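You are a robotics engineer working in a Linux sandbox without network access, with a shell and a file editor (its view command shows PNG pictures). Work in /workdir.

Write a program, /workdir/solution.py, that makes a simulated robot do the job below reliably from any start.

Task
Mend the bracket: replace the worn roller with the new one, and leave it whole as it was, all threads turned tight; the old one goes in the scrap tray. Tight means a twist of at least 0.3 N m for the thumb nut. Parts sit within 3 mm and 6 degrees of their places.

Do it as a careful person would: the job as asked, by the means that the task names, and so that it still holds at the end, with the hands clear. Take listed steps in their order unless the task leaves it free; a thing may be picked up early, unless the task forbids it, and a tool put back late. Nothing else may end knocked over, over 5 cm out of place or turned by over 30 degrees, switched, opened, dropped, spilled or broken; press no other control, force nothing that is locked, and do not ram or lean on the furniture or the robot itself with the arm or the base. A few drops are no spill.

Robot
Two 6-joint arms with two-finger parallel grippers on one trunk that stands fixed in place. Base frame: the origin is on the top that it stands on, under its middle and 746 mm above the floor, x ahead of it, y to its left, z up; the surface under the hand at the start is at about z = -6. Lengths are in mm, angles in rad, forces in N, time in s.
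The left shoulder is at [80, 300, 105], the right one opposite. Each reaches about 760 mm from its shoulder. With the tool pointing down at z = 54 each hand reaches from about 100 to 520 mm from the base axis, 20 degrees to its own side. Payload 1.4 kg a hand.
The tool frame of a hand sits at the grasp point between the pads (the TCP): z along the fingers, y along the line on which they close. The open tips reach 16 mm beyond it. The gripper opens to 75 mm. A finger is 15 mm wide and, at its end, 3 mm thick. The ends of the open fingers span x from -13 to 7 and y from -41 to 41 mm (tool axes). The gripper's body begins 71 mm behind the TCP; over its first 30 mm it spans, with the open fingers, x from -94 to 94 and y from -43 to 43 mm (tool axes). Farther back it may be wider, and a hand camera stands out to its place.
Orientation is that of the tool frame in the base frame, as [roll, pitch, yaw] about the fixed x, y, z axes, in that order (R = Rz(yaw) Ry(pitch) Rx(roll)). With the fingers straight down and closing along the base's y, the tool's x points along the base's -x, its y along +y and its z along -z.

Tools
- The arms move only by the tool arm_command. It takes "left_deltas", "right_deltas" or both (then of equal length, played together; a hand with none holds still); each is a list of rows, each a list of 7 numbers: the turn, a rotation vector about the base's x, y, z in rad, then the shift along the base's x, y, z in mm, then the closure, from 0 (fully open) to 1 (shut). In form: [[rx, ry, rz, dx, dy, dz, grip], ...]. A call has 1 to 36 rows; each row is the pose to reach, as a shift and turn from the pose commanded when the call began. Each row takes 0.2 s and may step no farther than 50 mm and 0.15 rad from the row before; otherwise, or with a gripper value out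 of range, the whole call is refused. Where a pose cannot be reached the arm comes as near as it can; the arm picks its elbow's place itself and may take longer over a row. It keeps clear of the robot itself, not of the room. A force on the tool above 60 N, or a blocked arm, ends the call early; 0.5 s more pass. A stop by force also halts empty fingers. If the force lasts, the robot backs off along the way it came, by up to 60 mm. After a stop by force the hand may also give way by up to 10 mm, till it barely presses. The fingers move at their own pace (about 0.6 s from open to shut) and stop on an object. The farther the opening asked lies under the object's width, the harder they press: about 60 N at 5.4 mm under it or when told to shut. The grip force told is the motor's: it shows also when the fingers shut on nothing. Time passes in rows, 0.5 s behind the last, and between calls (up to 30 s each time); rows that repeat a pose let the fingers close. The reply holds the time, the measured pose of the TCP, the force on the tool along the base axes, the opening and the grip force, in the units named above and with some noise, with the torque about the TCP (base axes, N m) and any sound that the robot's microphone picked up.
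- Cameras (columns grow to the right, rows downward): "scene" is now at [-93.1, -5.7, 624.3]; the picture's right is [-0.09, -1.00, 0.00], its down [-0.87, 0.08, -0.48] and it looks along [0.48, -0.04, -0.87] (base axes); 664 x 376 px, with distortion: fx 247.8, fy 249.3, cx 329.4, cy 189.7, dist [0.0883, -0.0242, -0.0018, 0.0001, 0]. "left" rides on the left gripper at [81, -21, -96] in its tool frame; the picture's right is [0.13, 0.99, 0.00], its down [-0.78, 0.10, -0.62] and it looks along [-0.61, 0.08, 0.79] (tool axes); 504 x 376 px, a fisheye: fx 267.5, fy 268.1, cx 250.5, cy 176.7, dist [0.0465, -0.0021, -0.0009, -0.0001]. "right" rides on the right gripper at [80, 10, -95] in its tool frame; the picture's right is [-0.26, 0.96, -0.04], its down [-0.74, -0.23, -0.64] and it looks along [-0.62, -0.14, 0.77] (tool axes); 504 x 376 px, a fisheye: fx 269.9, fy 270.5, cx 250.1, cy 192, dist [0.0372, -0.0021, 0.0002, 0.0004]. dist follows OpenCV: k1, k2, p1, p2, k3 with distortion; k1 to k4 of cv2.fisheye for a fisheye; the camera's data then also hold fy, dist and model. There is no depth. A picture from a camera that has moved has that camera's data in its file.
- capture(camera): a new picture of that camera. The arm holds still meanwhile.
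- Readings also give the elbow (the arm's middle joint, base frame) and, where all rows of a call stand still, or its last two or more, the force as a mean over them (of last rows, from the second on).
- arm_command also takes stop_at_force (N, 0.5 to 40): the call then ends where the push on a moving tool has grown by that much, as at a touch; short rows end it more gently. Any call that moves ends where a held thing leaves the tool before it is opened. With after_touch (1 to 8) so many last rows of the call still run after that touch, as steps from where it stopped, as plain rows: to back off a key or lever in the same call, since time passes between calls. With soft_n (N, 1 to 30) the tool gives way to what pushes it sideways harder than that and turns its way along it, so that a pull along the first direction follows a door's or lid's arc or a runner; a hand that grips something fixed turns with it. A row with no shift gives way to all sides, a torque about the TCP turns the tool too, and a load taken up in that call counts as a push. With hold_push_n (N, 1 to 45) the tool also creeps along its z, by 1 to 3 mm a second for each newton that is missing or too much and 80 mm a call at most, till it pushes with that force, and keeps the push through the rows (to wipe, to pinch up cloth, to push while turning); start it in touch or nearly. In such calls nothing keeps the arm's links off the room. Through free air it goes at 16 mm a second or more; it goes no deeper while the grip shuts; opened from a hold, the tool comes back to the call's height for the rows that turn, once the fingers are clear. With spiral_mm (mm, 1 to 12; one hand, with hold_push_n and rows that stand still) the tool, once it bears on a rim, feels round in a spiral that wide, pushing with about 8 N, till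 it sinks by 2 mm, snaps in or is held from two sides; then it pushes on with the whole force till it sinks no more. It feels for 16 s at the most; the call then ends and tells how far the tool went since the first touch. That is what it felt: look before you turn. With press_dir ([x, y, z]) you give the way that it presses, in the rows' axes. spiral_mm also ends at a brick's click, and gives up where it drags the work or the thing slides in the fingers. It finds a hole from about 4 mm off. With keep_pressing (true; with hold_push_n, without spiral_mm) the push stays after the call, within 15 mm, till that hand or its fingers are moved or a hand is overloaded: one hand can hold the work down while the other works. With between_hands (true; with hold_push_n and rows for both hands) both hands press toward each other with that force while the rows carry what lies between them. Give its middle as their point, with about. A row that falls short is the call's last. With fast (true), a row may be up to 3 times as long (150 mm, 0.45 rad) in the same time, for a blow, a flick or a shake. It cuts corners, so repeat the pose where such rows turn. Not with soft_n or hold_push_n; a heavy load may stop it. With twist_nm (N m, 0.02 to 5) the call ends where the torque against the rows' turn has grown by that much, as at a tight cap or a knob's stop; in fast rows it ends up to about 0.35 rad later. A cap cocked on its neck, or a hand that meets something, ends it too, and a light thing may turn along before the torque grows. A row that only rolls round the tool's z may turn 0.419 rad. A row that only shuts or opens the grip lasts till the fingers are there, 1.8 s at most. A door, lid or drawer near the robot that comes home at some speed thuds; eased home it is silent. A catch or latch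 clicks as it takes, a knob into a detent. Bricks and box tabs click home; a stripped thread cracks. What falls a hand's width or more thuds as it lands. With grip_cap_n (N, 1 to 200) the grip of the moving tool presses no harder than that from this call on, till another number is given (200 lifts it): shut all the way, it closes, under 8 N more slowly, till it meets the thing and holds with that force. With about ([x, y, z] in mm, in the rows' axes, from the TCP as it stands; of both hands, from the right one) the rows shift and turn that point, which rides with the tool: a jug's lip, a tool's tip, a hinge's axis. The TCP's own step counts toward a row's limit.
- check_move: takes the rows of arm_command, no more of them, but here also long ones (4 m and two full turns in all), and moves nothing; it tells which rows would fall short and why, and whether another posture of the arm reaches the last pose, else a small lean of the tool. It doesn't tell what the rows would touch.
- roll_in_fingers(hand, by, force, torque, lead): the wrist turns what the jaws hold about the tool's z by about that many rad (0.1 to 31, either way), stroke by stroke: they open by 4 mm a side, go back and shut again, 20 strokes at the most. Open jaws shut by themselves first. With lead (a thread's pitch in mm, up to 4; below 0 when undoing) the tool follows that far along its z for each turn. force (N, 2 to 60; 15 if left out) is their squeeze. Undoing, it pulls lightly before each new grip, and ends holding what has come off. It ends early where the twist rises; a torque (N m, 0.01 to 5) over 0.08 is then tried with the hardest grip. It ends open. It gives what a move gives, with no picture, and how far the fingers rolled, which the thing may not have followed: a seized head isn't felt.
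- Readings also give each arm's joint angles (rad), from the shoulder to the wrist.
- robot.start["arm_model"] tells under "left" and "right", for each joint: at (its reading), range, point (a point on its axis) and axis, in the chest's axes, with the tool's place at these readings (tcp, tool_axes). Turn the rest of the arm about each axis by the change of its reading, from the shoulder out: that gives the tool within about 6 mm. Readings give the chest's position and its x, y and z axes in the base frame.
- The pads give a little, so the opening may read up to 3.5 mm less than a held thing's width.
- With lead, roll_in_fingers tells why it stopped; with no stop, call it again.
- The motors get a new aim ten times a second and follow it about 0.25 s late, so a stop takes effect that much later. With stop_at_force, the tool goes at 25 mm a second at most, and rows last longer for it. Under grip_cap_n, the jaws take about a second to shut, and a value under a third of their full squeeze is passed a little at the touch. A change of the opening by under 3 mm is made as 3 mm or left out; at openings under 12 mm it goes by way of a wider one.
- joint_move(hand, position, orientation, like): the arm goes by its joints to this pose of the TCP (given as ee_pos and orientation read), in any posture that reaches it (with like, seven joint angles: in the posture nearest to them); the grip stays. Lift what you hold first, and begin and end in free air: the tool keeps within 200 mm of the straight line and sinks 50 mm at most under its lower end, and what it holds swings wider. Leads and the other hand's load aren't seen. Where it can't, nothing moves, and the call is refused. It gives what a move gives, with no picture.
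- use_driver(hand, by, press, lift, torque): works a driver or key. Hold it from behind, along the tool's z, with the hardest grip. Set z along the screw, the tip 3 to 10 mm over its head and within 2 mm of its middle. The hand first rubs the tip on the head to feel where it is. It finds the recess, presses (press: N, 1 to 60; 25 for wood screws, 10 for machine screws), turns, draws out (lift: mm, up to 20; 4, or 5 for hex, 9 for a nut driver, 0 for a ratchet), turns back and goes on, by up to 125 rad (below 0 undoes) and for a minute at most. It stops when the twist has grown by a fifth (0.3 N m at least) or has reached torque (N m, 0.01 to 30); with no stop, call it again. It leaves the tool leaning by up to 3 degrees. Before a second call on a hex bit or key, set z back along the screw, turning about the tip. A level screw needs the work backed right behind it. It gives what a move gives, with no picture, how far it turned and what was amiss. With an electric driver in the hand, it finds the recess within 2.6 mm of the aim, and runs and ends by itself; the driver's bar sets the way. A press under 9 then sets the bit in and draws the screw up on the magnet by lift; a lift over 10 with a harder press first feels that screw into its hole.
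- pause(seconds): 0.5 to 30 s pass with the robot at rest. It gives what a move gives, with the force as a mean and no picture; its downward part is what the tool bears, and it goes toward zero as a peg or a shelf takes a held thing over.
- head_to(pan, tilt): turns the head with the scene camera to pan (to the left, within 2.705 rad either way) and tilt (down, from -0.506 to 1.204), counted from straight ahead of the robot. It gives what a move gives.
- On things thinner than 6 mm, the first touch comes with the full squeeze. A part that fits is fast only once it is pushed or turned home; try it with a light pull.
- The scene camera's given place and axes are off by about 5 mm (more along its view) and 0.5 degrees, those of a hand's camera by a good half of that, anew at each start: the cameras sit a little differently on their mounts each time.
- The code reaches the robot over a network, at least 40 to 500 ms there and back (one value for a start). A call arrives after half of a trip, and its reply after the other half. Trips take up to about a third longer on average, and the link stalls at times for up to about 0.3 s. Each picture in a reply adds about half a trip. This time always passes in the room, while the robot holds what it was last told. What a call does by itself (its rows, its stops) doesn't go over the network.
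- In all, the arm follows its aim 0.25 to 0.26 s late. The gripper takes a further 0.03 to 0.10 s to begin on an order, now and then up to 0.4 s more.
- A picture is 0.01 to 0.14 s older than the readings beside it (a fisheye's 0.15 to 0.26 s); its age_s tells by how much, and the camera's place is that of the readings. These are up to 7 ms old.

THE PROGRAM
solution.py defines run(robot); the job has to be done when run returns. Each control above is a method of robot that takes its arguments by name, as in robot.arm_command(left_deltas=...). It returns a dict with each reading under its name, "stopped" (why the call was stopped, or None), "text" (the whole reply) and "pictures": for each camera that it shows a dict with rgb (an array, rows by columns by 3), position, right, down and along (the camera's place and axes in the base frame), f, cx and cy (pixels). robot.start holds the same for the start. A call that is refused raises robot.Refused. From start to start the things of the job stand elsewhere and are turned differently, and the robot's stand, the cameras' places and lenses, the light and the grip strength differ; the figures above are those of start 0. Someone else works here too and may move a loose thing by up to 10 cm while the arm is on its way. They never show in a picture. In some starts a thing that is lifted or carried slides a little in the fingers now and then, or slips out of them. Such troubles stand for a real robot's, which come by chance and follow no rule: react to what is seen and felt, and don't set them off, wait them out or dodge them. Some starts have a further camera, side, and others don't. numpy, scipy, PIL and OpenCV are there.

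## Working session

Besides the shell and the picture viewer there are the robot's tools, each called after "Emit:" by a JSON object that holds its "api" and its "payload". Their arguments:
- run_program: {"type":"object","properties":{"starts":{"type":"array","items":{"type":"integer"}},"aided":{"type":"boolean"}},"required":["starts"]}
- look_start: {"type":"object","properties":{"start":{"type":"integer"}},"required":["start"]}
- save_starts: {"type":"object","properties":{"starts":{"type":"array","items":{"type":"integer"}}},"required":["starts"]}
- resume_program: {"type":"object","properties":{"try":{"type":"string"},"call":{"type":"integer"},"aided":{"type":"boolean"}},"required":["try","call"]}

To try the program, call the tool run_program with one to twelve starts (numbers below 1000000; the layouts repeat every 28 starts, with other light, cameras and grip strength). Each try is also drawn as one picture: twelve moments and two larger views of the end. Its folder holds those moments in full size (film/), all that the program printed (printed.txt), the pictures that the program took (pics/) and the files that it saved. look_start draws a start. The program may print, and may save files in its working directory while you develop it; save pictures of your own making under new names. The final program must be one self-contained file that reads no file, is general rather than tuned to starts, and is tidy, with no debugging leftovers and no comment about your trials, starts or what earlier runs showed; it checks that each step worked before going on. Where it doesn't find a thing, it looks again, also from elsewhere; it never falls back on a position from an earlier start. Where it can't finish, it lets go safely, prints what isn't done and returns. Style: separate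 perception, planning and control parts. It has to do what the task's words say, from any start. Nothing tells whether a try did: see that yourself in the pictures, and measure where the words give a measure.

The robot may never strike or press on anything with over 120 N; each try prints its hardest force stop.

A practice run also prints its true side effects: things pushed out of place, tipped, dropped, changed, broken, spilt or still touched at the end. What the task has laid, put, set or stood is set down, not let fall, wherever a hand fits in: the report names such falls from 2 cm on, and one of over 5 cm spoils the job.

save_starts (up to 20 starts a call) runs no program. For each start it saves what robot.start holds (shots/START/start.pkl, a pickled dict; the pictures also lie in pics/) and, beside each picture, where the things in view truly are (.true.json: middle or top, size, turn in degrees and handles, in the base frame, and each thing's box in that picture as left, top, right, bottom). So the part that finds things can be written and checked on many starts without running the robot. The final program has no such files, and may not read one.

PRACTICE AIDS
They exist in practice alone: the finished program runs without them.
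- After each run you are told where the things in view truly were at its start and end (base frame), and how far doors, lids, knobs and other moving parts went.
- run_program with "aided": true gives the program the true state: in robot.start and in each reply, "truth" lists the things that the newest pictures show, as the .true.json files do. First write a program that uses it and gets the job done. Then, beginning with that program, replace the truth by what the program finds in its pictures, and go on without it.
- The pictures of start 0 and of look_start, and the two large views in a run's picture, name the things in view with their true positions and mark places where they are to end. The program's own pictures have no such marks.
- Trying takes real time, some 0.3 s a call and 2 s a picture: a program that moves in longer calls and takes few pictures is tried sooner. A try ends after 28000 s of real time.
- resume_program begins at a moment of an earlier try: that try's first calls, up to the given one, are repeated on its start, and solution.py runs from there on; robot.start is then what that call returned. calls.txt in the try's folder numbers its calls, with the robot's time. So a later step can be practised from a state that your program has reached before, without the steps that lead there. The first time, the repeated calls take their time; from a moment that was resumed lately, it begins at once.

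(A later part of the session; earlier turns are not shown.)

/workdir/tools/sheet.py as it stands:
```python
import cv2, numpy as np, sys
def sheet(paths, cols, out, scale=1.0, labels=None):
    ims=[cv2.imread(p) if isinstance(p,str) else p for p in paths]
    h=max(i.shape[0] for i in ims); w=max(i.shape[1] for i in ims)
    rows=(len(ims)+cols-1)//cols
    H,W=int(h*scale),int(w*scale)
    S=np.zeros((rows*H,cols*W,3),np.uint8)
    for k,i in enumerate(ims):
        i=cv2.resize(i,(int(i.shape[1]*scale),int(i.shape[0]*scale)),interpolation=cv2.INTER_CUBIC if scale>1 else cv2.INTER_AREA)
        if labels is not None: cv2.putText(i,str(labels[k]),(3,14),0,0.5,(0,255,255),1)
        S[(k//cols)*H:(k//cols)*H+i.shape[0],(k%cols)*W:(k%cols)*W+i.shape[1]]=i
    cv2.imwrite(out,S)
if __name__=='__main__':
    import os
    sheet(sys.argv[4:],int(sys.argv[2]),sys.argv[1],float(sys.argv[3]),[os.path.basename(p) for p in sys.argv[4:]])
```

View /workdir/runs/027_start211/film.png

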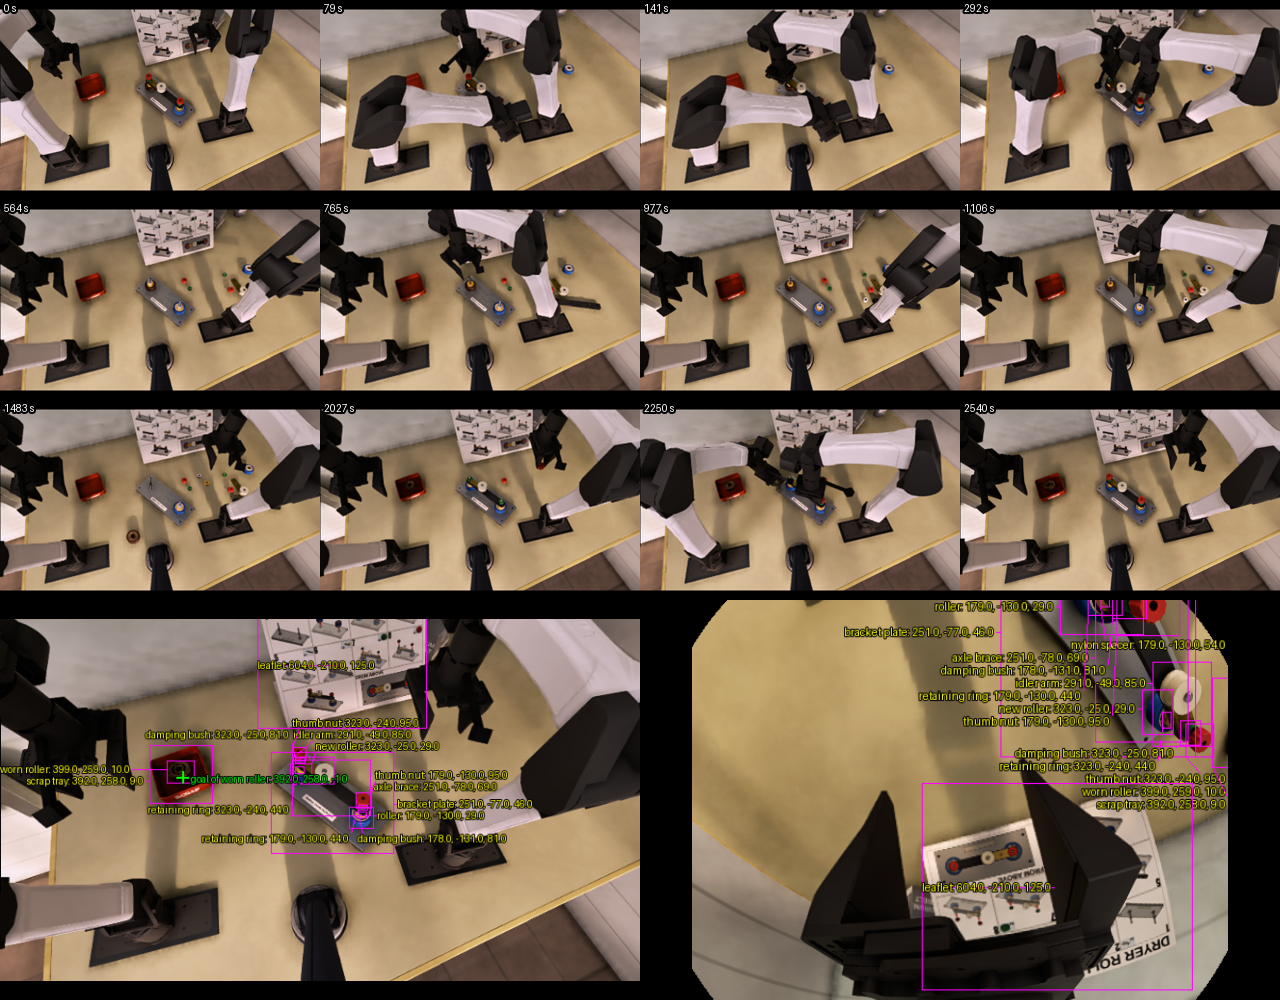

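```bash
cd /workdir && cat src/h_plan.py
```

```text
# ======================================================================================
# Planning
# ======================================================================================

POINTING_DOWN = np.diag([-1.0, 1.0, -1.0, 1.0])
TO_TIPS = pose_of((0, 0, TIP))
KNUCKLE = (-94, 0, -90)  # where the gripper's body stands out farthest, in the tool frame
HOVER = POST_TOP + 6  # the height of a part's underside when it is lined up with its post
CARRY = 130.0  # the height at which anything passes over the bracket
PRESS_OPENING = 14.0
DRAWN_IN = 190.0  # how far from its foot a hand swings where little room is known
SMALL_LEANS = (0.0, 0.08, 0.16, 0.24, 0.32, 0.4, 0.48, -0.12)
ALL_LEANS = SMALL_LEANS + (-0.3, 0.6, 0.7, 0.8)


def hand_pose(tips, heading, lean=0.0):
    """The tool's pose with its fingertips at a point, facing a heading, the fingers tipped ahead by lean."""
    return flat_pose(tips[0], tips[1], heading, tips[2]) @ pose_of(turn=(0, -lean, 0)) @ POINTING_DOWN @ inv(TO_TIPS)


def tips_of(tool):
    return tool[:3, 3] + TIP * tool[:3, 2]


def heading_of(tool):
    return bearing(np.cross(tool[:3, 1], UP))


def lean_of(tool):
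    return np.arctan2(tool[:3, 2] @ along(heading_of(tool)), -tool[2, 2])


def drawn_in(arm, outward, radius=DRAWN_IN):
    """A pose high over the table and near the arm's foot, swung away from the other arm by an angle."""
    swing = outward * np.sign(arm.foot[1])
    return hand_pose(arm.foot + along(swing) * radius + UP * 180, swing)


def gap_between(balls, others):
    return (cdist(balls[0], others[0]) - balls[1][:, None] - others[1]).min()


def hand_balls(opening, mount):
    """Centres and radii of balls that fill the fingers, the gripper's body and its camera, in the tool frame."""
    balls = [(*mount[:3, 3] - 8 * mount[:3, 2], 24), (40, 0, -110, 22), (-44, 0, -135, 36), (-44, 0, -180, 40)]
    balls += [(x, y, -92, 21) for x in (-73, -44, -13) for y in (-28, 0, 28)]
    balls += [(x, y, -80, 9) for x in np.linspace(-86, -2, 7) for y in np.linspace(-42, 42, 7)]
    for z in (14, 7, -2, -12, -25, -40, -58):
        rear, front, inner, outer = (np.interp(-z, -FINGER[:, 4], column) for column in FINGER.T[:4])
        radius = max(2, (outer - inner) / 2)
        balls += [(x, side * (opening / 2 + outer - radius), z, radius)
                  for x in np.linspace(rear + radius, front - radius, 4) for side in (1, -1)]
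    return np.array(balls)[:, :3], np.array(balls)[:, 3]


class Planner:
    """Chooses grasps, places to lay parts aside and a way to hold the plate down.

    A grasp is the tool's pose in the part's frame.
    """

    def __init__(self, scene):
        self.scene = scene
        self.failed_presses = []

    def worker_and_helper(self):
        posts = [self.scene.on_bracket(x, 0)[:3, 3] for x in (-POST_X, POST_X)]
        return sorted(self.scene.arms, key=lambda arm: max(norm(post - arm.foot) for post in posts))

    @staticmethod
    def view(arm, point, height, roll):
        """A hand pose that shows a point on the table."""
        facing, distance = bearing(point - arm.foot), norm((point - arm.foot)[:2])
        beyond = max(0, distance - 420)
        tips = arm.foot + along(facing) * np.clip(distance, 200, 420) + UP * height
        return hand_pose(tips, facing + roll / (1 + beyond / 80), min(0.45, beyond / 300))

    def bracket_views(self, arm):
        """Hand poses that show the bracket from several sides and with the wrist at several angles."""
        for x, height, roll in ((0, 145, 0), (70, 150, -0.8), (60, 138, 0.7), (-70, 150, 1.1), (-80, 138, -0.6)):
            yield self.view(arm, self.scene.on_bracket(x, 0)[:3, 3], height, roll)

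    def views_of(self, arm, point):
        """Hand poses, clear of tall things, that show a place from several sides."""
        room, back = self.scene.room(), -along(bearing(point - arm.foot))
        for roll in (0, 1.2, -1.2):
            tools = (self.view(arm, point + back * short, 140, roll) for short in (20, 60, 100))
            yield from itertools.islice((tool for tool in tools if at_cells(room, apply(tool, KNUCKLE)) > 0
                                         and tips_of(tool)[0] > 0 and arm.may_go(tool)), 1)

    def has_room(self, arm, outward, radius):
        """Whether the table is known to be free of tall things under the hand, at these swings and out to a radius."""
        points = [tips_of(drawn_in(arm, swing, far)) for swing in outward for far in range(200, int(radius) + 120, 20)]
        return at_cells(self.scene.room(), np.array(points)).min() > 0

    def swing_radius(self, arm):
        return next((radius for radius in (290, 240) if self.has_room(arm, np.linspace(-1.1, 0, 23), radius)), DRAWN_IN)

    def table_views(self, arm, radius):
        for outward in (-1.2, -0.4, 0.4, 1.2) if radius == DRAWN_IN else (0.7, 0.0, -0.7):
            if (radius == DRAWN_IN and outward < 1) or outward == 0 or self.has_room(arm, [outward], radius):
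                yield drawn_in(arm, outward, radius)

    def clearance(self, arm, tool, opening, but=None):
        """How far the hand stays from the table and the things on it."""
        centres, radii = hand_balls(opening, self.scene.calibration.mounts[arm.side])
        centres = apply(tool, centres)
        model = self.scene.bracket_model(but) + self.scene.loose_model(but, held=False)
        gaps = np.minimum(gap_to(model, self.scene.size, centres), np.where(radii > 10, centres[:, 2], 1000))
        return (gaps - radii).min()

    def grasp_of(self, kind, turn, lean):
        return hand_pose(kind.grip_point * self.scene.size + UP * 3 * abs(lean), turn, lean)

    @staticmethod
    def rolls(limit=1.8):
        return sorted(np.linspace(-limit, limit, 13), key=abs)

    def turns(self, arm, kind, pose):
        """The headings, in a part's frame, from which it can be gripped."""
        if kind.is_round:
            return bearing(pose[:3, 3] - arm.foot) - yaw_of(pose) + np.array(self.rolls())
        return [np.pi, 0.0]

    def setting(self, arm, kind, grasp, pose, limit=1.8):
        """The pose, turned if the part is round, in which the arm best holds it there; and its misfit."""
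        options = [pose]
        if kind.is_round:
            yaw = bearing(pose[:3, 3] - arm.foot) - heading_of(grasp)
            options = [flat_pose(*pose[:2, 3], yaw + roll, pose[2, 3]) for roll in self.rolls(limit)]
        best = (pose, np.inf)
        for option in options:
            best = min(best, (option, arm.misfit(option @ grasp)), key=lambda pair: pair[1])
            if best[1] == 0:
                break
        return best

    def post_grasp(self, arm, part):
        """A grasp with which a part can be drawn straight up off its post."""
        seat, hover = self.scene.seat(part), self.scene.on_bracket(part.post, HOVER)
        grasps = [self.grasp_of(part.kind, turn, lean) for lean in SMALL_LEANS
                  for turn in self.turns(arm, part.kind, seat)[:7]]
        return min(grasps, key=lambda grasp: arm.misfit(hover @ grasp) + arm.misfit(seat @ grasp))

    def suits(self, arm, part, onward):
        """Whether an arm holds a part so that it can bring it to a pose."""
        return part.holder is arm and not part.is_askew and abs(lean_of(inv(part.grip))) < 0.55 and \
            self.setting(arm, part.kind, inv(part.grip), onward)[1] < 0.2

    def upright_grasps(self, arm, part, onward):
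        """Costs and grasps with which the arm can also hold the part at the onward pose, if there is one."""
        @functools.cache
        def misfit(turn, lean):
            return 0 if onward is None else self.setting(arm, kind, self.grasp_of(kind, turn, lean), onward, 1.0)[1]
        kind = part.kind
        for lean in ALL_LEANS if onward is None else SMALL_LEANS:
            for rank, turn in enumerate(self.turns(arm, kind, part.pose)):
                strain = misfit(0 if kind.is_round else turn, lean)
                if strain < 0.15:
                    yield 20 * strain + abs(lean) + rank / 40, self.grasp_of(kind, turn, lean)

    def righting_grasps(self, arm, part):
        """Costs and grasps on a round part that has tipped over; the best come most nearly from its top."""
        pose, on_side = part.pose, abs(part.pose[2, 2]) < 0.5
        middle = apply(pose, part.kind.middle * self.scene.size)
        middle[2] = max(middle[2], apply(pose, part.kind.hull * self.scene.size)[:, 2].min() + 7)
        facing, rolls = (bearing(pose[:3, 2]), (0, np.pi)) if on_side else (bearing(middle - arm.foot), self.rolls())
        for roll, lean in itertools.product(rolls, (0.7, -0.7, 0.55, -0.55) + (0,) * int(on_side)):
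            grasp = inv(pose) @ hand_pose(middle, facing + roll, lean) @ pose_of(3 * UP)
            yield abs(lean_of(grasp)), grasp

    def table_grasp(self, arm, part, onward=None):
        """A free grasp on a loose part, or None."""
        room, options = self.scene.room(), []
        if is_upright(part.pose):
            grasps = self.upright_grasps(arm, part, onward)
        else:
            grasps = self.righting_grasps(arm, part) if onward is None and part.kind.is_round else []
        for cost, grasp in grasps:
            tool = part.pose @ grasp
            crowding = max(0, 30 - at_cells(room, apply(tool, KNUCKLE)))
            clearance = self.clearance(arm, tool, min(FULL_OPENING, part.kind.width + 14), part)
            if clearance > 1:
                options.append((cost + crowding / 100 + 1 / min(clearance, 12), grasp))
        for _, grasp in sorted(options, key=score_of):
            if arm.misfit(part.pose @ grasp) == 0 and arm.may_go(raised(part.pose @ grasp, 40), part.pose @ grasp):
                return grasp
        return None

    def ways_to_turn(self, arm, nut):
        """Costs, pairs of a lean and of how far the hand rolls to either side, and the poses that these take."""
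        seat, hover = self.scene.seat(nut), self.scene.on_bracket(nut.post, HOVER)
        facing = bearing(hover[:3, 3] - arm.foot) - yaw_of(hover)
        for sweep in (1.6, 1.3, 1.0, 0.7):
            options = []
            for lean in SMALL_LEANS:
                grasps = [self.grasp_of(NUT, facing + roll, lean) for roll in np.linspace(-sweep, sweep, 7)]
                cost = 800 * max(arm.misfit(hover @ grasp) for grasp in grasps) + 60 * abs(lean) + 40 / sweep
                options.append((cost, (lean, sweep), [pose @ grasp for grasp in grasps for pose in (hover, seat)]))
            yield min(options, key=score_of)

    def ways_to_pull(self, arm, part):
        """Costs, grasps with which to pull a part off, and the poses that these take."""
        seat, hover = self.scene.seat(part), self.scene.on_bracket(part.post, HOVER)
        for turn in self.turns(arm, part.kind, seat):
            grasps = [self.grasp_of(part.kind, turn, lean) for lean in SMALL_LEANS[:-1]]
            misfit, grasp = min(((arm.misfit(hover @ grasp), grasp) for grasp in grasps), key=score_of)
            yield 300 * misfit, grasp, [raised(seat, rise) @ grasp for rise in (75, 50, 25, 0)]

    def lie(self, part):
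        """How to set a held part down, with its grip over the origin: as nearly upright as the hand can lean,
        or else on its side. Also the wrist's rolls, the best first."""
        grasp, centred = inv(part.grip), flat_pose(-part.kind.grip_point[0] * self.scene.size, 0)
        lean = lean_of(grasp)
        if abs(lean) < 0.83:
            return centred, self.rolls(1.5)[:5 if part.kind.is_round else None]
        tilt, most = (np.pi / 2, 0.6 + part.kind.width / 200) if abs(lean) > 1.1 else (0.0, 0.65)
        hand_lean = np.clip(lean - np.sign(lean) * tilt, -most, most)
        return pose_of(turn=grasp[:3, 1] * (lean - hand_lean)) @ centred, self.rolls(1.5)[::-1]

    def parking(self, arm, part, taker, shunned=None):
        """A free place on the table for a held part, from where the taker can pick it up again."""
        scene, kind, grasp = self.scene, part.kind, inv(part.grip)
        lie, rolls = self.lie(part)
        bare, room = ndimage.distance_transform_edt(ndimage.binary_closing(scene.bare), CELL), scene.room()
        model = scene.bracket_model()[:1] + scene.loose_model(held=False)
        free = np.minimum(bare + 8, gap_to(model, scene.size, GRID))
        spots = GRID[::4, ::4][free[::4, ::4] > 22 + kind.width / 2]
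        for hand in (arm, taker):
            way = spots - hand.foot
            spots = spots[(np.abs(norm(way, axis=1) - 315) < 125) & (way[:, 0] > 0)]
        costs = norm(spots - scene.on_bracket(part.post, 0)[:3, 3], axis=1) / 2
        costs += sum(2 * np.maximum(0, norm(spots - hand.foot, axis=1) - 300) for hand in (arm, taker))
        costs += 3 * np.maximum(0, 60 - at_cells(room, spots))
        if shunned is not None:
            costs -= norm(spots - shunned.foot, axis=1).clip(0, 650)
        for spot, roll in itertools.product(spots[np.argsort(costs)], rolls):
            yaw = bearing(spot - arm.foot) + roll - heading_of(grasp)
            pose = kind.resting(flat_pose(*spot[:2], yaw) @ lie, scene.size)
            tool = pose @ grasp
            if at_cells(free, apply(pose, kind.hull * scene.size)).min() > 22 and \
                    at_cells(room, apply(tool, KNUCKLE)) > 10 and \
                    self.clearance(arm, tool, kind.width + 14, part) > 14 and \
                    arm.misfit(tool) == 0 and arm.may_go(raised(tool, 40), tool):
                return pose
        raise Trouble(f"there is no free place for the {part.name}")

    def presses(self, arm, part):
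        """Costs, poses in which the fingertips hold the plate down for work on a part, and their balls."""
        scene, room = self.scene, self.scene.room()
        obstacles = [(POSTS, scene.calibration.bracket)] + scene.bracket_model()[1:] + scene.loose_model()
        fingers = np.vstack(hand_pieces(PRESS_OPENING)[1:])
        hand, widths = hand_balls(PRESS_OPENING, scene.calibration.mounts[arm.side])
        places = {138: 0, 48: 8, 10: 11} if part.kind is RING else {138: 30, 48: 0, -48: 0, -138: 0}
        for x, y, veer, lean, roll in itertools.product(places, (-44, -34, 0, 34, 44), (-0.5, 0, 0.5),
                                                        (0.3, 0.5, 0.7, 0.85, 1.0), (-1.5, -0.8, 0, 0.8, 1.5)):
            point = scene.on_bracket(x * np.sign(part.post), PLATE_TOP, y)[:3, 3]
            tool = hand_pose(point, bearing(point - arm.foot) + veer, lean) @ flat_pose(0, 0, roll)
            tool = pose_of(point - min(apply(tool, fingers), key=lambda corner: corner[2])) @ tool
            centres = apply(tool, hand)
            over_plate = np.where(widths > 10, centres[:, 2] - point[2], 1000)
            clearance = (np.minimum(gap_to(obstacles, scene.size, centres), over_plate) - widths).min()
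            if clearance > 5 and arm.misfit(tool) == 0:
                centres, radii = arm.balls(tool, PRESS_OPENING)
                crowding = (radii - at_cells(room, centres))[norm(centres - point, axis=1) < 250].max()
                cost = places[x] + abs(y) / 8 + 10 * abs(veer) + 3 * abs(roll) + 25 * lean
                cost += 40 * sum(norm(tool - other) < 15 for other in self.failed_presses)
                yield cost + max(0, crowding) / 3 + 2 * max(0, 14 - clearance), tool, (centres, radii)

    def hold(self, worker, helper, part):
        """A way to work on a part, with the worker's rest and poses and the pose in which the helper presses."""
        def balls(arm, tools, opening=FULL_OPENING):
            return [np.concatenate(column) for column in zip(*(arm.balls(tool, opening) for tool in tools))]

        @functools.cache
        def route(number, outward):
            rest, tools = drawn_in(worker, outward), ways[number][2]
            first, last = (worker.arc(rest, worker.overhead(tools[end])) for end in (0, -1))
            return balls(worker, first[::2] + last[::2])
        ways = list((self.ways_to_turn if part.kind is NUT else self.ways_to_pull)(worker, part))
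        presses, options = list(self.presses(helper, part)), []
        for number, (cost, _, tools) in enumerate(ways):
            at_work = balls(worker, tools)
            gaps = [gap_between(at_work, pressing) for _, _, pressing in presses]
            options += [(cost + more + max(0, 30 - gap), number, press, pressing)
                        for gap, (more, press, pressing) in zip(gaps, presses) if gap > 8]
        for (_, number, press, pressing), outward in itertools.product(sorted(options, key=score_of), (0.0, 0.4, 0.8)):
            (_, way, tools), rest = ways[number], drawn_in(worker, outward)
            above = [raised(press, CARRY), raised(press, CARRY / 2)]
            closer = pose_of(8 * (along(bearing(tips_of(tools[0]) - apply(press, -100 * UP))) + UP)) @ press
            if gap_between(route(number, outward), pressing) > 8 and \
                    gap_between(worker.balls(rest), balls(helper, above)) > 30 and \
                    worker.may_go_beside(rest, tools, closer):
                return way, rest, tools, press
        raise Trouble("the plate can't be held down")
```

```bash
cd /workdir && cat src/g_scene.py
```

```text
# ======================================================================================
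# Perception: where the things are
# ======================================================================================

FOUND = 0.72  # the share of a part's edges that has to show in a picture
FOUND_TIPPED = 0.57  # the same for a part of a vivid colour that has tipped over into its own shadow
UNSEATED = 0.01  # the rise of a part that is at its seat but not known to be home


class Part:
    """One part. It is held by an arm, on its post at some rise over its seat, lying at a pose, or lost."""

    def __init__(self, name, kind, post=0.0, rise=0.0):
        self.name, self.kind, self.post, self.rise = name, kind, post, rise
        self.pose = self.holder = self.grip = self.first_grip = self.grip_doubt = self.last_at = None
        self.holes, self.misses, self.is_askew = {post + x for x in kind.holes}, [], False

    @property
    def seated(self):
        return self.rise == 0 and not self.holder

    @property
    def span(self):
        return self.kind.span(inv(self.grip))

    def take(self, arm, grasp):
        self.grip = self.first_grip = inv(grasp)
        self.grip_doubt = spread(1.0, 0.3, 0.5, 0.005, 0.008, 1e-4 if self.kind.is_round else 0.006)
        self.holder, self.pose, self.rise, self.is_askew, arm.load = arm, None, None, False, self

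    def lose(self, pose):
        self.pose, self.rise, self.last_at = None, None, pose[:3, 3]

    def miss(self, pose):
        """Notes that it couldn't be picked up where it was seen."""
        self.misses.append(pose[:3, 3])
        self.lose(pose)

    def misses_at(self, point):
        return sum(norm(point - miss) < 25 for miss in self.misses)


class Scene:
    """What is known of the bracket, its parts, the tray and the table, and the looking that updates it."""

    def __init__(self, robot, calibration, arms):
        self.robot, self.calibration, self.arms = robot, calibration, arms
        self.parts = {(kind, post): Part(name, kind, post) for post in (-POST_X, POST_X) for name, kind in (
            ("retaining ring", RING), ("spacer", SPACER), ("bush", BUSH), ("thumb nut", NUT))}
        self.parts[BRACE, 0] = Part("axle brace", BRACE)
        self.parts[IDLER, 0] = Part("idler arm", IDLER)
        self.tray, self.bracket_found = None, False
        self.bare = np.zeros(GRID.shape[:2], bool)
        self.fixed_cameras = [name for name in robot.start["pictures"] if name not in calibration.chains]
        for arm in arms:
            mount, quality = find_mount(robot.start["pictures"][arm.side], arm.stated_mount, arm.opening)
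            calibration.mounts[arm.side] = mount if quality > 0.5 else arm.stated_mount

    @property
    def size(self):
        return self.calibration.size

    def on_bracket(self, x, z, y=0.0):
        return self.calibration.bracket @ pose_of(np.array([x, y, z]) * self.size)

    def seat(self, part):
        return self.on_bracket(part.post, SEATS[part.kind])

    def pose(self, part):
        if part.holder:
            return part.holder.tool @ part.grip
        return part.pose if part.rise is None else raised(self.seat(part), part.rise)

    def bracket_model(self, but=None):
        parts = [part for part in self.parts.values() if part.seated and part is not but]
        return [(PLATE, self.calibration.bracket)] + [(part.kind.mounted, self.seat(part)) for part in parts]

    def loose_model(self, but=None, held=True):
        parts = [part for part in self.parts.values() if part is not but and not part.seated
                 and (held if part.holder else self.pose(part) is not None)]
        return [(part.kind.solids, self.pose(part)) for part in parts] + [(TRAY, self.tray)] * (self.tray is not None)

    def over_plate(self, point):
        return (np.abs(apply(inv(self.calibration.bracket), point)[:2]) < PLATE[0].core * self.size).all()

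    def in_tray(self, part):
        return part.pose is not None and (np.abs((inv(self.tray) @ part.pose)[:2, 3]) < TRAY[0].core).all()

    def photo(self, arm, picture=None):
        picture = picture or arm.picture()
        photo = Photo(picture, self.calibration.camera(arm.side, arm.angles))
        for corners in hand_pieces(arm.opening):
            photo.block(apply(arm.tool, corners), 3)
        for other in self.arms:
            if other is not arm:
                photo.block_balls(*other.balls())
        return photo

    def fixed_photos(self, pictures=None):
        for name in self.fixed_cameras:
            picture = (pictures or self.robot.capture(camera=name)["pictures"])[name]
            photo = Photo(picture, raised(stated_pose(picture), TABLE_UNDER_BASE))
            for arm in self.arms:
                photo.block_balls(*arm.balls())
            yield photo

    def find_bracket(self, photo, guesses=None, doubt=spread(5, 5, 15, 0.01, 0.01, 0.03)):
        """Looks for the bracket near some guesses, or for the whole of it anywhere in a photo."""
        best, found = 0.62, None
        back = inv(self.calibration.bracket)
        for guess in guesses or bracket_guesses(photo):
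            model = [(solids, guess @ back @ pose) for solids, pose in self.bracket_model()]
            match = photo.match(model, self.size, doubt, good=0.7)
            if match.quality > best and match.count > 150:
                pose = guess @ nudge(match.offset)
                best, found = match.quality, flat_pose(*photo.on_level(photo.pixels(pose[:3, 3]), 0)[:2], yaw_of(pose))
        if found is not None:
            self.calibration.place_bracket(found)
            self.bracket_found = True
        return found is not None

    def follow_bracket(self, photo):
        guesses = [self.calibration.bracket @ flat_pose(0, 0, yaw) for yaw in (0, -0.3, 0.3, -0.6, 0.6)]
        return self.find_bracket(photo, guesses, spread(45, 45, 8, 0.01, 0.01, 0.1))

    def look_at_bracket(self, arm, shifts=(1, 10, 50)):
        """Corrects the calibration by a picture of the bracket, which may have shifted. None if it isn't seen."""
        calibration, picture = self.calibration, arm.picture()
        photo = self.photo(arm, picture)
        sensitivity = calibration.sensitivity(arm.side, arm.angles)

        def doubt(shift):
            return sensitivity @ calibration.doubt @ sensitivity.T + spread(shift, shift, 0, 0, 0, shift / 200)

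        def surprise(shift):
            return match.offset @ np.linalg.solve(doubt(shift), match.offset) + np.linalg.slogdet(doubt(shift))[1]
        for shift in shifts:
            match = photo.match(self.bracket_model(), self.size, doubt(shift), self.loose_model(), good=0.75)
            if match.count * match.quality > 40 and match.quality > 0.6:
                calibration.loosen("bracket", min(shifts, key=surprise) * np.array([1, 1, 1 / 200]))
                calibration.learn(sensitivity, match)
                return self.photo(arm, picture)
        return None

    def blueness(self, pose, photos):
        """How blue the tyre of a roller at this pose looks."""
        samples = []
        for photo in photos:
            eye = apply(inv(pose), photo.camera[:3, 3])
            band = [along(bearing(eye) + a) * 25 + UP * np.clip(eye[2], 6, 18) for a in np.linspace(-0.9, 0.9, 15)]
            points = apply(pose, np.array(band) * self.size)
            samples += list(photo.tones(points[photo.unhidden(points, self.bracket_model(), self.size)], BLUE))
        return np.median(samples) if samples else np.nan

    def has_colour(self, kind, pose, photo):
        """Tells the rollers from each other, a nut's red top from its steel foot, and the brace from mere edges."""
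        if kind is NUT:
            eye = apply(inv(pose), photo.camera[:3, 3])
            face = np.array([along(angle) * 6.6 + UP * NUT.height * (eye[2] > 0) for angle in range(12)])
            is_red = photo.tones(apply(pose, face * self.size), RED) > 0.5
            return abs(eye[2]) < 0.4 * norm(eye) or np.mean(is_red == (eye[2] > 0)) > 0.7
        if kind is BRACE:
            spine, table = apply(pose, np.linspace((-80, 0, 5), (80, 0, 5), 15)), GRID[self.bare][::20]
            table = table[photo.shows(table)]
            return len(table) == 0 or np.median(photo.tones(spine, DARK)) > np.median(photo.tones(table, DARK)) + 1.0
        return kind not in (ROLLER, WORN_ROLLER) or (self.blueness(pose, [photo]) > 0.25) == (kind is ROLLER)

    def name_rollers(self, photos):
        """Tells the worn roller from the sound one, whose tyre is blue, and adds them and the new one."""
        blueness = {post: self.blueness(self.on_bracket(post, SEATS[ROLLER]), photos) for post in (-POST_X, POST_X)}
        if not abs(blueness[POST_X] - blueness[-POST_X]) > 0.3:
            raise Trouble("the worn roller can't be told from the sound one")
        post = min(blueness, key=blueness.get)
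        self.parts[ROLLER, -post] = Part("sound roller", ROLLER, -post)
        self.parts[ROLLER, post] = Part("new roller", ROLLER, post, rise=None)
        self.parts[WORN_ROLLER, post] = Part("worn roller", WORN_ROLLER, post)
        return post

    def chart_table(self, photo):
        """Adds the bare table top that a photo shows to the chart, and passes the photo on."""
        if self.bracket_found:
            beside = (np.abs(apply(inv(self.calibration.bracket), GRID)[..., :2]) - PLATE[0].core).max(-1)
            self.bare |= Overhead(photo, 0).plain((self.bare | (beside < 80)) & (beside > 10), 0.011) & (beside > 0)
        return photo

    def room(self):
        """For each cell, its distance from places that aren't known to be free of tall things; negative in them."""
        known = gap_to(self.bracket_model()[:1] + self.loose_model(held=False), self.size, GRID) < 25
        unknown = ndimage.binary_opening(~(self.bare | known), iterations=7)
        return ndimage.distance_transform_edt(~unknown, CELL) - ndimage.distance_transform_edt(unknown, CELL)

    def is_free(self, kind, pose, photo):
        """Whether the table is still bare where a part is to lie. If not, the chart loses that place."""
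        under = gap_to([(kind.solids, pose)], self.size, GRID) < 8
        things = self.bracket_model() + self.loose_model()
        points = GRID[under][photo.unhidden(GRID[under], things, self.size, margin=7)]
        free = (~at_cells(Overhead(photo, 0).plain(self.bare, 0.024), points)).sum() < 12
        self.bare &= free | ~under
        return free

    def hints(self, part, photo):
        """Patches that look like a part, each as its pixel, the level under it and its bearing."""
        kind, supports = part.kind, self.bracket_model() + [(TRAY, self.tray)] * (self.tray is not None)
        levels, half = np.arange(100.0, -1, -1)[:, None], kind.cue.middle[2]
        alike = [apply(self.pose(other), other.kind.hull * self.size) for other in self.parts.values()
                 if other is not part and other.kind.shows(kind.colour) and self.pose(other) is not None]
        overhead = Overhead(self.chart_table(photo).without(alike), half)
        cues = [(kind.cue, kind.colour, self.room() > -kind.cue.width)]
        if kind is SPACER:  # against the bright plate only its bore stands out
            cues.append((kind.solids[-1], DARK, gap_to(supports[:1], self.size, GRID) == 0))
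        blobs = [(blob.likeness(solid), blob) for solid, colour, where in cues
                 for blob in overhead.blobs(colour, solid.width, 30, where)]
        for likeness, blob in sorted(blobs, key=score_of, reverse=True):
            pixel = photo.pixels(blob.middle + UP * half)
            ray = photo.on_level(pixel, levels + half)
            first = np.argmax((gap_to(supports, self.size, ray - UP * half) < 1) | (levels[:, 0] == 0))
            if likeness > 0.2 and gap_to(supports, self.size, ray[first]) > 1 and part.misses_at(ray[first]) < 2:
                yield pixel, levels[first, 0], blob.yaw

    def could_lie(self, part, pose, others):
        """Whether a part at this pose rests on something, and isn't sunk into the table, the bracket or its twin."""
        hull = apply(pose, part.kind.hull * self.size)
        taken = self.bracket_model() + [other for other in others if other[0] is part.kind.solids]
        return -8 < np.minimum(hull[:, 2], gap_to(others, self.size, hull)).min() < 7 and \
            gap_to(taken, self.size, apply(pose, part.kind.middle * self.size)) > 0

    def fit(self, part, photo, guess, doubts, least_shown):
        """The quality and the pose of a loose part's match near a guess that errs along and about level axes."""
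        kind, others = part.kind, self.bracket_model() + self.loose_model(but=part)
        frame = levelled(guess @ pose_of(kind.cue.middle * self.size))
        if norm((frame - photo.camera)[:3, 3]) > 17 * kind.width or \
                photo.shows(apply(guess, kind.hull * self.size)).mean() < least_shown:
            return 0, guess
        sight = np.linspace(apply(guess, kind.hull[::8] * self.size), photo.camera[:3, 3], 20)
        near = [([solid], pose) for solids, pose in others for solid in solids
                if gap_to([([solid], pose)], self.size, sight).min() < 25]
        match = photo.match([([], frame), (kind.solids, guess)], self.size, spread(*doubts), near, good=0.85)
        pose = frame @ nudge(match.offset) @ inv(frame) @ guess
        credible = match.count > kind.width and (np.abs(match.offset) < 4 * np.array(doubts))[2:].all()
        credible = credible and self.has_colour(kind, pose, photo) and self.could_lie(part, pose, others)
        quality = match.quality + 0.08 * (kind is NUT)  # its knurls stray from a round outline
        return quality * credible, levelled(pose) if pose[2, 2] > np.cos(0.04) else pose

    def fits(self, part, photo, hint, fall=None):
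        """Fits of a part at a hint, as it would lie level and upright, or after a fall."""
        kind, (pixel, level, yaw), (roll, pitch) = part.kind, hint, fall or (0, 0)
        lie = kind.resting(pose_of(turn=(0, pitch, 0)) @ pose_of(turn=(roll, 0, 0)), self.size, level)
        middle = apply(lie, kind.cue.middle * self.size)
        if not kind.is_round:
            turns, turn = (2, 0.08) if kind.cue.core.any() else (12, 0.18)
            doubts = (10, 6, 6, 0.25, 0.08, turn) if fall else (10, 6, 2, 0.01, 0.01, turn)
        elif abs(lie[2, 2]) < 0.5:
            turns, doubts = 8, (3, 3, 1, 0.1, 1e-4, 0.25)
        else:
            turns, doubts = 1, (5, 5, 5, 0.25, 0.25, 1e-4) if fall == PROPPED else (5, 5, 1, 0.002, 0.002, 1e-4)
        for turn in np.arange(turns) * 2 * np.pi / turns:
            place = flat_pose(*photo.on_level(pixel, middle[2])[:2], yaw + turn)
            quality, pose = self.fit(part, photo, place @ flat_pose(*-middle[:2]) @ lie, doubts, 0.8)
            yield quality - 0.06 * bool(fall) - 0.08 * (kind.is_round and fall == PROPPED), pose

    def refit(self, part, photo):
        """The fit of a part near where it lay last. It needs less proof than a new find, the less if found anew."""
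        tilt = 0.002 if part.pose[2, 2] > 0.9999 else 0.05
        doubts = (4, 4, 0.5, tilt, tilt, tilt) if part.kind.is_round else (4, 4, 2, tilt + 0.008, tilt + 0.008, 0.03)
        quality, pose = self.fit(part, photo, part.pose, doubts, 0.3)
        credit = (0.17 if part.kind.is_round else 0.1) if is_upright(pose) else 0.05
        return quality + credit + 0.15 * (part.misses_at(pose[:3, 3]) > 0), pose

    def spot(self, part, photo):
        """Looks for a loose part in a photo, first where it lay last, and notes its pose."""
        best = (0, None) if part.pose is None else self.refit(part, photo)
        if best[0] < FOUND or not is_upright(best[1]):
            hints, room = list(itertools.islice(self.hints(part, photo), 4)), self.room()
            for falls, hint in itertools.product(([None], part.kind.falls), hints):
                fits = (fit for fall in falls if best[0] < 0.9 for fit in self.fits(part, photo, hint, fall))
                on_table = (fit for fit in fits if at_cells(room, fit[1][:3, 3]) > 20 - 1.3 * part.kind.cue.width)
                best = max([best, *on_table], key=score_of)
        if best[0] >= FOUND or (part.kind.is_vivid and best[0] >= FOUND_TIPPED and not is_upright(best[1])):
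            part.pose = best[1]
            return True
        return self.spot_in_tray(part, photo)

    def spot_in_tray(self, part, photo):
        """Looks for the worn roller as a patch of its size that covers the tray's red floor."""
        if part.kind is not WORN_ROLLER or self.tray is None:
            return False
        points = GRID + 20 * UP
        floor = (np.abs(apply(inv(self.tray), GRID)[..., :2]) < TRAY[0].core - 8).all(-1) & photo.shows(points)
        redness = photo.tones(points, RED)
        red = np.percentile(redness[floor], 80) if floor.sum() > 600 else 0
        depth = ndimage.distance_transform_edt(floor & ndimage.binary_closing(redness < 0.75 * red, iterations=2), CELL)
        if red < 0.65 or not 20 < depth.max() < 40:
            return False
        part.pose = flat_pose(*GRID[depth == depth.max()][0, :2], z=TRAY_FLOOR)
        return True

    def spot_tray(self, photo):
        tray = find_tray(photo)
        self.tray = self.tray if tray is None else tray
        return tray is not None

    def gauge(self, part, photo):
        """Measures how a held part sits in the fingers. Tells whether it was seen there."""
        model = [([solid.tinted(EITHER) for solid in part.kind.solids], self.pose(part))]
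        loose = spread(3, 0.5, 3, 0.01, 0.04, 1e-4 if part.kind.is_round else 0.015)
        match = photo.match(model, self.size, loose, good=0.85)
        if match.quality < 0.55 or match.offset[2] > 5 or norm(match.offset[:3]) > 12:
            return False
        expected = six_of(inv(part.grip) @ part.first_grip)
        surprise = match.offset - expected
        if surprise @ np.linalg.solve(part.grip_doubt + inv(match.information + inv(loose)), surprise) > 30:
            part.first_grip = part.grip = part.grip @ nudge(match.offset)
        else:
            firmness = inv(part.grip_doubt)
            blend = np.linalg.solve(match.information + firmness, match.pull + firmness @ expected)
            part.grip = part.grip @ nudge(blend)
        return True

    def match_on_post(self, part, photo, rise, doubt):
        model = [(part.kind.mounted, raised(self.seat(part), rise))]
        others = self.bracket_model(but=part) + self.loose_model(but=part)
        tilt = 0.02 if rise else 0.005
        return photo.match(model, self.size, spread(0.4, 0.4, doubt, tilt, tilt, 0.005), others, good=0.85)

    def height_over_seat(self, part, photo):
        """How far a part that is on its post stands above its seat; None if it isn't seen there."""
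        best = 0.48, None
        for guess in np.arange(0, POST_TOP - SEATS[part.kind], 8):
            if best[0] < 0.8:
                match = self.match_on_post(part, photo, guess, 4)
                rise = guess + match.offset[2]
                best = max(best, ((match.quality - 0.15 * bool(guess)) * (rise > -4), rise), key=score_of)
        return best[1]

    def missing_under(self, part, photo):
        """The part on which this one is to lie, if a photo shows that it is gone."""
        below = [other for other in self.parts.values()
                 if other.seated and other.last_at is not None and other.holes & part.holes]
        for other in sorted(below, key=lambda other: SEATS[other.kind])[-1:]:
            match = self.match_on_post(other, photo, 0, 2)
            if match.count >= 15 and match.quality < 0.25:
                return other
        return None
```

```bash
cd /workdir && cat tools/dev.py | head -50; sed -n 325,2435p runs/027_start211/trace.txt | grep -v " match \|spot spacer False\|check_move" | cut -c1-130 | grep -v "play \[travel<look_from\|play \[move<travel" | head -80
```

```text
import sys,glob,types,pickle,numpy as np,cv2
sys.path.insert(0,'/workdir/tools')
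from sheet import sheet
np.set_printoptions(precision=2,suppress=True,linewidth=200)
def load(files=None):
    src=''.join(open(f).read() for f in (files or sorted(glob.glob('/workdir/src/*.py'))))
    open('/workdir/view/built.py','w').write(src)
    m=types.ModuleType('built'); sys.modules['built']=m; exec(compile(src,'/workdir/view/built.py','exec'),m.__dict__); return m
def draw(photo,pts=None,z=2,rot=True,col=(0,255,0),im=None):
    if im is None: im=cv2.resize(photo.rgb.clip(0,255).astype(np.uint8)[:,:,::-1],None,fx=z,fy=z,interpolation=cv2.INTER_CUBIC)
    if pts is not None and len(pts):
        for u in photo.pixels(pts): cv2.circle(im,tuple(np.round(((u+0.5)*z-0.5)*8).astype(int)),7,col,-1,cv2.LINE_AA,3)
    return cv2.rotate(im,cv2.ROTATE_180) if rot else im
class FakeRobot:
    class Refused(Exception): pass
    def check_move(s,**k): return {'text':'every row is in reach'}
def state(m,run,k):
    R=FakeRobot()
    class U(pickle.Unpickler):
        def persistent_load(s,key): return R if key=='robot' else m.__dict__[key]
    n,start,d=U(open(f'/workdir/runs/{run}/state{k}.pkl','rb')).load()
    R.start=start
    j=m.Job.__new__(m.Job); j.__dict__.update(d)
    for p in j.scene.parts.values():
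        for k,v in dict(last_at=None,misses=[],is_askew=False,holes={p.post+x for x in p.kind.holes}).items(): p.__dict__.setdefault(k,v)
    j.planner.__dict__.setdefault('failed_presses',[])
    return j
def log(run):
    start,L=pickle.load(open(f'/workdir/runs/{run}/log.pkl','rb')); return start,{e[4]:e for e in L}
def pic(L,n):
    p=dict(list(L[n][2]['pictures'].values())[0]); p['rgb']=cv2.imdecode(p['rgb'],1); return p
def at_pic(m,j,L,n):
    "sets the arm to where it was at capture n and gives the photo"
    side=L[n][1]['camera']; arm=[a for a in j.arms if a.side==side][0]
    for k in range(n,min(L)-1,-1):
        if 'left_opening' in L[k][2]:
            for a in j.arms: a._read(L[k][2])
            break
    p=pic(L,n); arm.angles=arm.chain.inverse(m.stated_pose(p)@m.inv(arm.stated_mount),arm.angles)
    return j.scene.photo(arm,p)
 307 play [shut<grip<take_off] r tips [-95.8  -0.6  62.7] err [-0.9 -0.4 -1.1 -1.  -2.5 -0.6] F [0.0, 0.3, 1.1] Tz -0.04 g 16.5 o 
 308 play [move<draw_off<take_off] r tips [-94.8  -0.2  76.6] err [-0.1  0.3  1.9 -3.7  1.7 -0.6] F [0.3, 0.5, -0.6] Tz -0.03 g 16
 309 play [move<draw_off<take_off] r tips [-95.3  -0.1  90.4] err [-0.3 -0.2  2.  -3.7  1.7 -0.6] F [-0.5, -0.5, 0.1] Tz 0.0 g 16.
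 310 play [move<draw_off<take_off] r tips [-95.    0.4 105.2] err [ 0.3 -0.2  1.1 -1.8 -0.4 -0.6] F [-1.1, 0.2, 0.0] Tz 0.03 g 16.
 311 play [move<draw_off<take_off] r tips [-94.6   0.2 121. ] err [ 0.3  0.2  0.2 -0.9 -1.5 -0.6] F [-1.1, -1.5, -1.4] Tz 0.02 g 1
   # 313 arm_command ['heard: thud', 'stopped in row 27 (right hand): the held thing left the tool; the commanded pose is now the 
 314 play [open<let_go<_command] r tips [218.  264.2 144.6] err [ 0.1  0.2 -0.   2.  -0.1 -2. ] F [-0.2, 1.0, -0.4] Tz -0.01 g 0.1
While trying to take off the spacer: the spacer slipped out of the fingers
 338 spot spacer True [491.1 -23.6   9.7]
 340 play [travel<pick_up<fetch] r tips [-241.4  100.2  100. ] err [-12.   -3.6 -11.2  25.1 -17.6 -21.4] F [1.1, 0.9, 2.7] Tz -0.0
 341 play [settle<travel<pick_up] r tips [-240.3   99.4   97.6] err [-10.7  -2.4  -9.5  21.2 -19.3 -22.1] F [1.1, 0.1, 3.8] Tz -0.
 342 play [settle<travel<pick_up] r tips [-238.2   98.7   94.5] err [ -8.5  -0.3  -7.4   4.6 -12.5 -14.5] F [-3.1, -1.0, 1.6] Tz -
 343 play [settle<travel<pick_up] r tips [-236.7   98.3   92. ] err [-6.7  1.1 -5.9 -3.4 -2.4 -2.8] F [-4.4, -1.1, 3.3] Tz 0.03 g 
 348 spot spacer True [302.7  14.3  25.9]
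 350 play [travel<pick_up<fetch] r tips [-93.7 -42.2  93.1] err [  1.2   2.7   4.6 -17.7   4.8   9.6] F [1.2, 1.3, 0.6] Tz -0.01 g
 355 spot spacer True [498.8 -32.6   9.3]
 357 play [travel<pick_up<fetch] r tips [-244.8  101.6  102.5] err [-11.3  -0.2 -16.6  32.5 -16.2 -16.1] F [-2.8, -1.0, 1.3] Tz -0
 358 play [settle<travel<pick_up] r tips [-245.   101.8   86.6] err [-3.4 -0.6 -3.9  4.5 -6.5 -0.1] F [-1.2, 0.1, 1.9] Tz -0.04 g 
 376 spot spacer True [ 182.8 -119.9   62.4]
 378 play [travel<pick_up<fetch] r tips [ 89.5  -3.1 144.4] err [ 0.1 -0.5  1.3 -4.  10.1  9.2] F [0.3, 0.9, 0.9] Tz 0.01 g 0.0 o 
 379 spot spacer True [ 166.2 -137.3   98.2]
 381 play [travel<pick_up<fetch] r tips [115.2   2.3 181.5] err [  0.8  -0.3   2.2  -2.2 -66.3  -1. ] F [-0.2, 0.7, -1.0] Tz -0.02
 382 spot spacer True [319.9 -30.7  50.6]
 384 play [travel<pick_up<fetch] r tips [-83.   -0.2 134.8] err [  1.3   0.3  -1.5  -7.4 -27.1  -6. ] F [0.8, -0.8, 0.4] Tz 0.01 g
While trying to take off the spacer: the spacer isn't where it was seen
 386 play [travel<hover<look_at_post] r tips [-94.2   0.8 136.9] err [  1.    0.3   1.2  19.3 -13.7   4.3] F [2.5, 2.8, 0.0] Tz 0.
 393 spot spacer True [ 186.4 -125.1   62.3]
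 395 play [travel<pick_up<fetch] r tips [ 88.4   3.6 146.4] err [-0.9  0.  -0.7  0.3  1.  -6. ] F [0.5, 1.0, 0.5] Tz -0.04 g 0.1 o
 426 play [travel<go_to_rest<make_way] r tips [138.6 196.  190.7] err [  -0.4   -0.5    0.7    3.2 -114.     4.1] F [0.1, 0.2, -1.
 437 play [travel<go_to_rest<make_way] l tips [-223.5 -329.9  191.2] err [  -1.7   -0.1    0.2    4.7 -150.    -0.3] F [1.1, 0.0, 
 449 play [travel<go_to_rest<make_way] r tips [139.  195.7 192.3] err [   0.    -0.5   -0.8    3.4 -121.8   -0.9] F [0.7, -0.1, 0.
 459 play [travel<go_to_rest<make_way] l tips [-223.  -329.7  192.4] err [  -1.4   -0.5   -1.     2.2 -155.     1.5] F [0.5, 0.3, 
 468 play [travel<go_to_rest<make_way] r tips [138.7 196.2 191.4] err [  -0.5   -0.8   -0.    -1.  -114.4   -1.1] F [0.3, -0.6, -0
 477 play [travel<go_to_rest<make_way] l tips [-222.2 -331.9  191.3] err [   0.4    0.8    0.1    2.3 -143.2   -0.5] F [-0.5, 0.2,
 486 play [travel<go_to_rest<make_way] r tips [138.8 196.1 190.4] err [  -0.3   -0.8    1.     4.2 -112.     1.2] F [-0.1, 0.3, -0
While trying to take off the spacer: the spacer can't be found
 493 play [travel<go_to_rest<make_way] l tips [-223.6 -329.8  192.2] err [  -1.8   -0.1   -0.7   -3.8 -150.4   -1. ] F [0.1, -0.5,
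 494 play [travel<hover<look_at_post] r tips [-95.4  -0.9 140. ] err [ -1.    0.   -1.6  24.4 -26.1  -1.2] F [-1.3, -0.3, 0.2] Tz 
 501 spot spacer True [ 186.7 -124.9   62.5]
 503 play [travel<pick_up<fetch] r tips [ 88.4   2.7 146.4] err [-0.9  0.5 -0.5 -3.6  4.3 -6.6] F [0.7, 0.1, 1.3] Tz -0.02 g 0.0 o
 531 play [travel<go_to_rest<make_way] r tips [139.5 194.9 190.6] err [   0.9   -0.4    0.8    3.4 -108.2    1.1] F [-0.2, 0.4, -0
 540 spot spacer True [340.9 -18.6  64. ]
 541 play [travel<go_to_rest<make_way] l tips [-223.5 -330.7  192.8] err [  -2.9    0.3   -1.3   -0.5 -158.     8.3] F [0.6, -0.2,
While trying to take off the spacer: the spacer is out of reach
 542 play [travel<hover<look_at_post] r tips [-93.5  -0.7 139.7] err [  0.    1.5  -1.4  23.8 -23.3   4.5] F [-1.7, -0.7, -0.8] Tz
 571 spot spacer True [ 184.1 -355.6    0.1]
 579 play [travel<pick_up<fetch] r tips [229.6 204.9  81. ] err [-0.7 -0.2 -1.4  0.9 -6.3 -2. ] F [-0.4, -0.4, 0.0] Tz 0.04 g 0.0 
 580 spot spacer True [ 183.7 -358.1    0.3]
 581 play [move<pick_up<fetch] r tips [230.9 206.4  21.5] err [-0.3  0.3 -0.6 -3.8 -6.  -3. ] F [-0.3, -0.1, -1.0] Tz 0.02 g 0.1 o
 582 spot spacer True [ 184.1 -358.1    0.4]
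 583 play [move<pick_up<fetch] r tips [231.3 205.2  20.4] err [ 1.1 -0.5  0.6  1.9  5.5 -3.1] F [-0.4, -0.2, 0.3] Tz -0.03 g 0.0 o
 584 play [move<pick_up<fetch] r tips [230.8 207.5   6.5] err [-1.1  0.1 -1.1 -0.6 -1.4 -3. ] F [-1.2, -0.8, -0.2] Tz -0.02 g 0.0 
 585 play [settle<grip<pick_up] r tips [231.1 205.7   5.3] err [ 0.6 -0.3  0.1  1.6  3.4 -3.1] F [1.0, -0.8, -0.4] Tz 0.04 g 0.0 o
 586 play [shut<grip<pick_up] r tips [230.8 206.1   5.2] err [ 0.3 -0.   0.2 -0.5  3.4  4. ] F [-0.9, 0.0, -0.2] Tz 0.03 g 16.4 o 
 587 play [move<pick_up<fetch] r tips [231.  204.   24.7] err [ 2.2 -0.3  1.8  1.7  7.3  3.9] F [0.6, -0.7, -0.3] Tz 0.0 g 16.7 o 
 589 play [travel<lay_aside<remove] r tips [ 42.2 236.4 142.7] err [ 1.   0.5  0.3 -1.  -4.4 -0.8] F [-0.2, -0.3, -0.2] Tz 0.03 g 
 591 play [move<set_down<lay_aside] r tips [ 40.5 237.   25.5] err [-0.6  0.8 -1.5 -1.  -2.7 -0.8] F [0.8, 0.3, 1.0] Tz 0.01 g 16.
 592 gauge True r tips [ 40.6 236.9  25.1] err [-0.4  0.8 -1.  -0.9 -3.2 -0.6] F [0.8, 0.3, 1.0] Tz 0.01 g 16.0 o 19.1 part [ 39.9
 593 play [move<set_down<lay_aside] r tips [ 41.  236.3  13.9] err [-0.5  0.7 -1.3 -3.2 -4.2 -1.8] F [-0.1, -0.2, 1.0] Tz 0.0 g 16
 594 play [move<set_down<lay_aside] r tips [ 40.7 237.2   4.9] err [-1.1  0.2 -3.8 -2.4 -7.2 -1.8] F [0.6, -0.5, 4.1] Tz 0.02 g 16
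 595 play [move<set_down<lay_aside] r tips [ 40.8 236.9   5.1] err [-0.9  0.4 -2.  -2.2 -5.3 -1.8] F [-0.2, 0.1, 1.4] Tz -0.01 g 1
 596 play [open<let_go<release] r tips [ 41.5 236.7   4.1] err [-0.3  0.3 -1.1 -3.1 -2.3  0.3] F [0.4, 0.8, -0.9] Tz 0.0 g 0.0 o 3
 597 play [move<set_down<lay_aside] r tips [ 43.2 235.3  48. ] err [ 1.7  0.6  2.7 -1.4  7.7 -1.6] F [-2.0, -0.6, -0.8] Tz 0.02 g 
 598 spot spacer True [ 347.9 -282.1   -0.2]
== step 7 take off the retaining ring call 598 t 1282.7 size 0.9404 bracket [ 254.32  -75.54 -145.76]
 600 play [travel<go_to_rest<make_way] r tips [137.  193.5 190.8] err [  -0.2    1.6    0.6   -0.2 -115.2    0.8] F [0.4, 0.4, -0.
```

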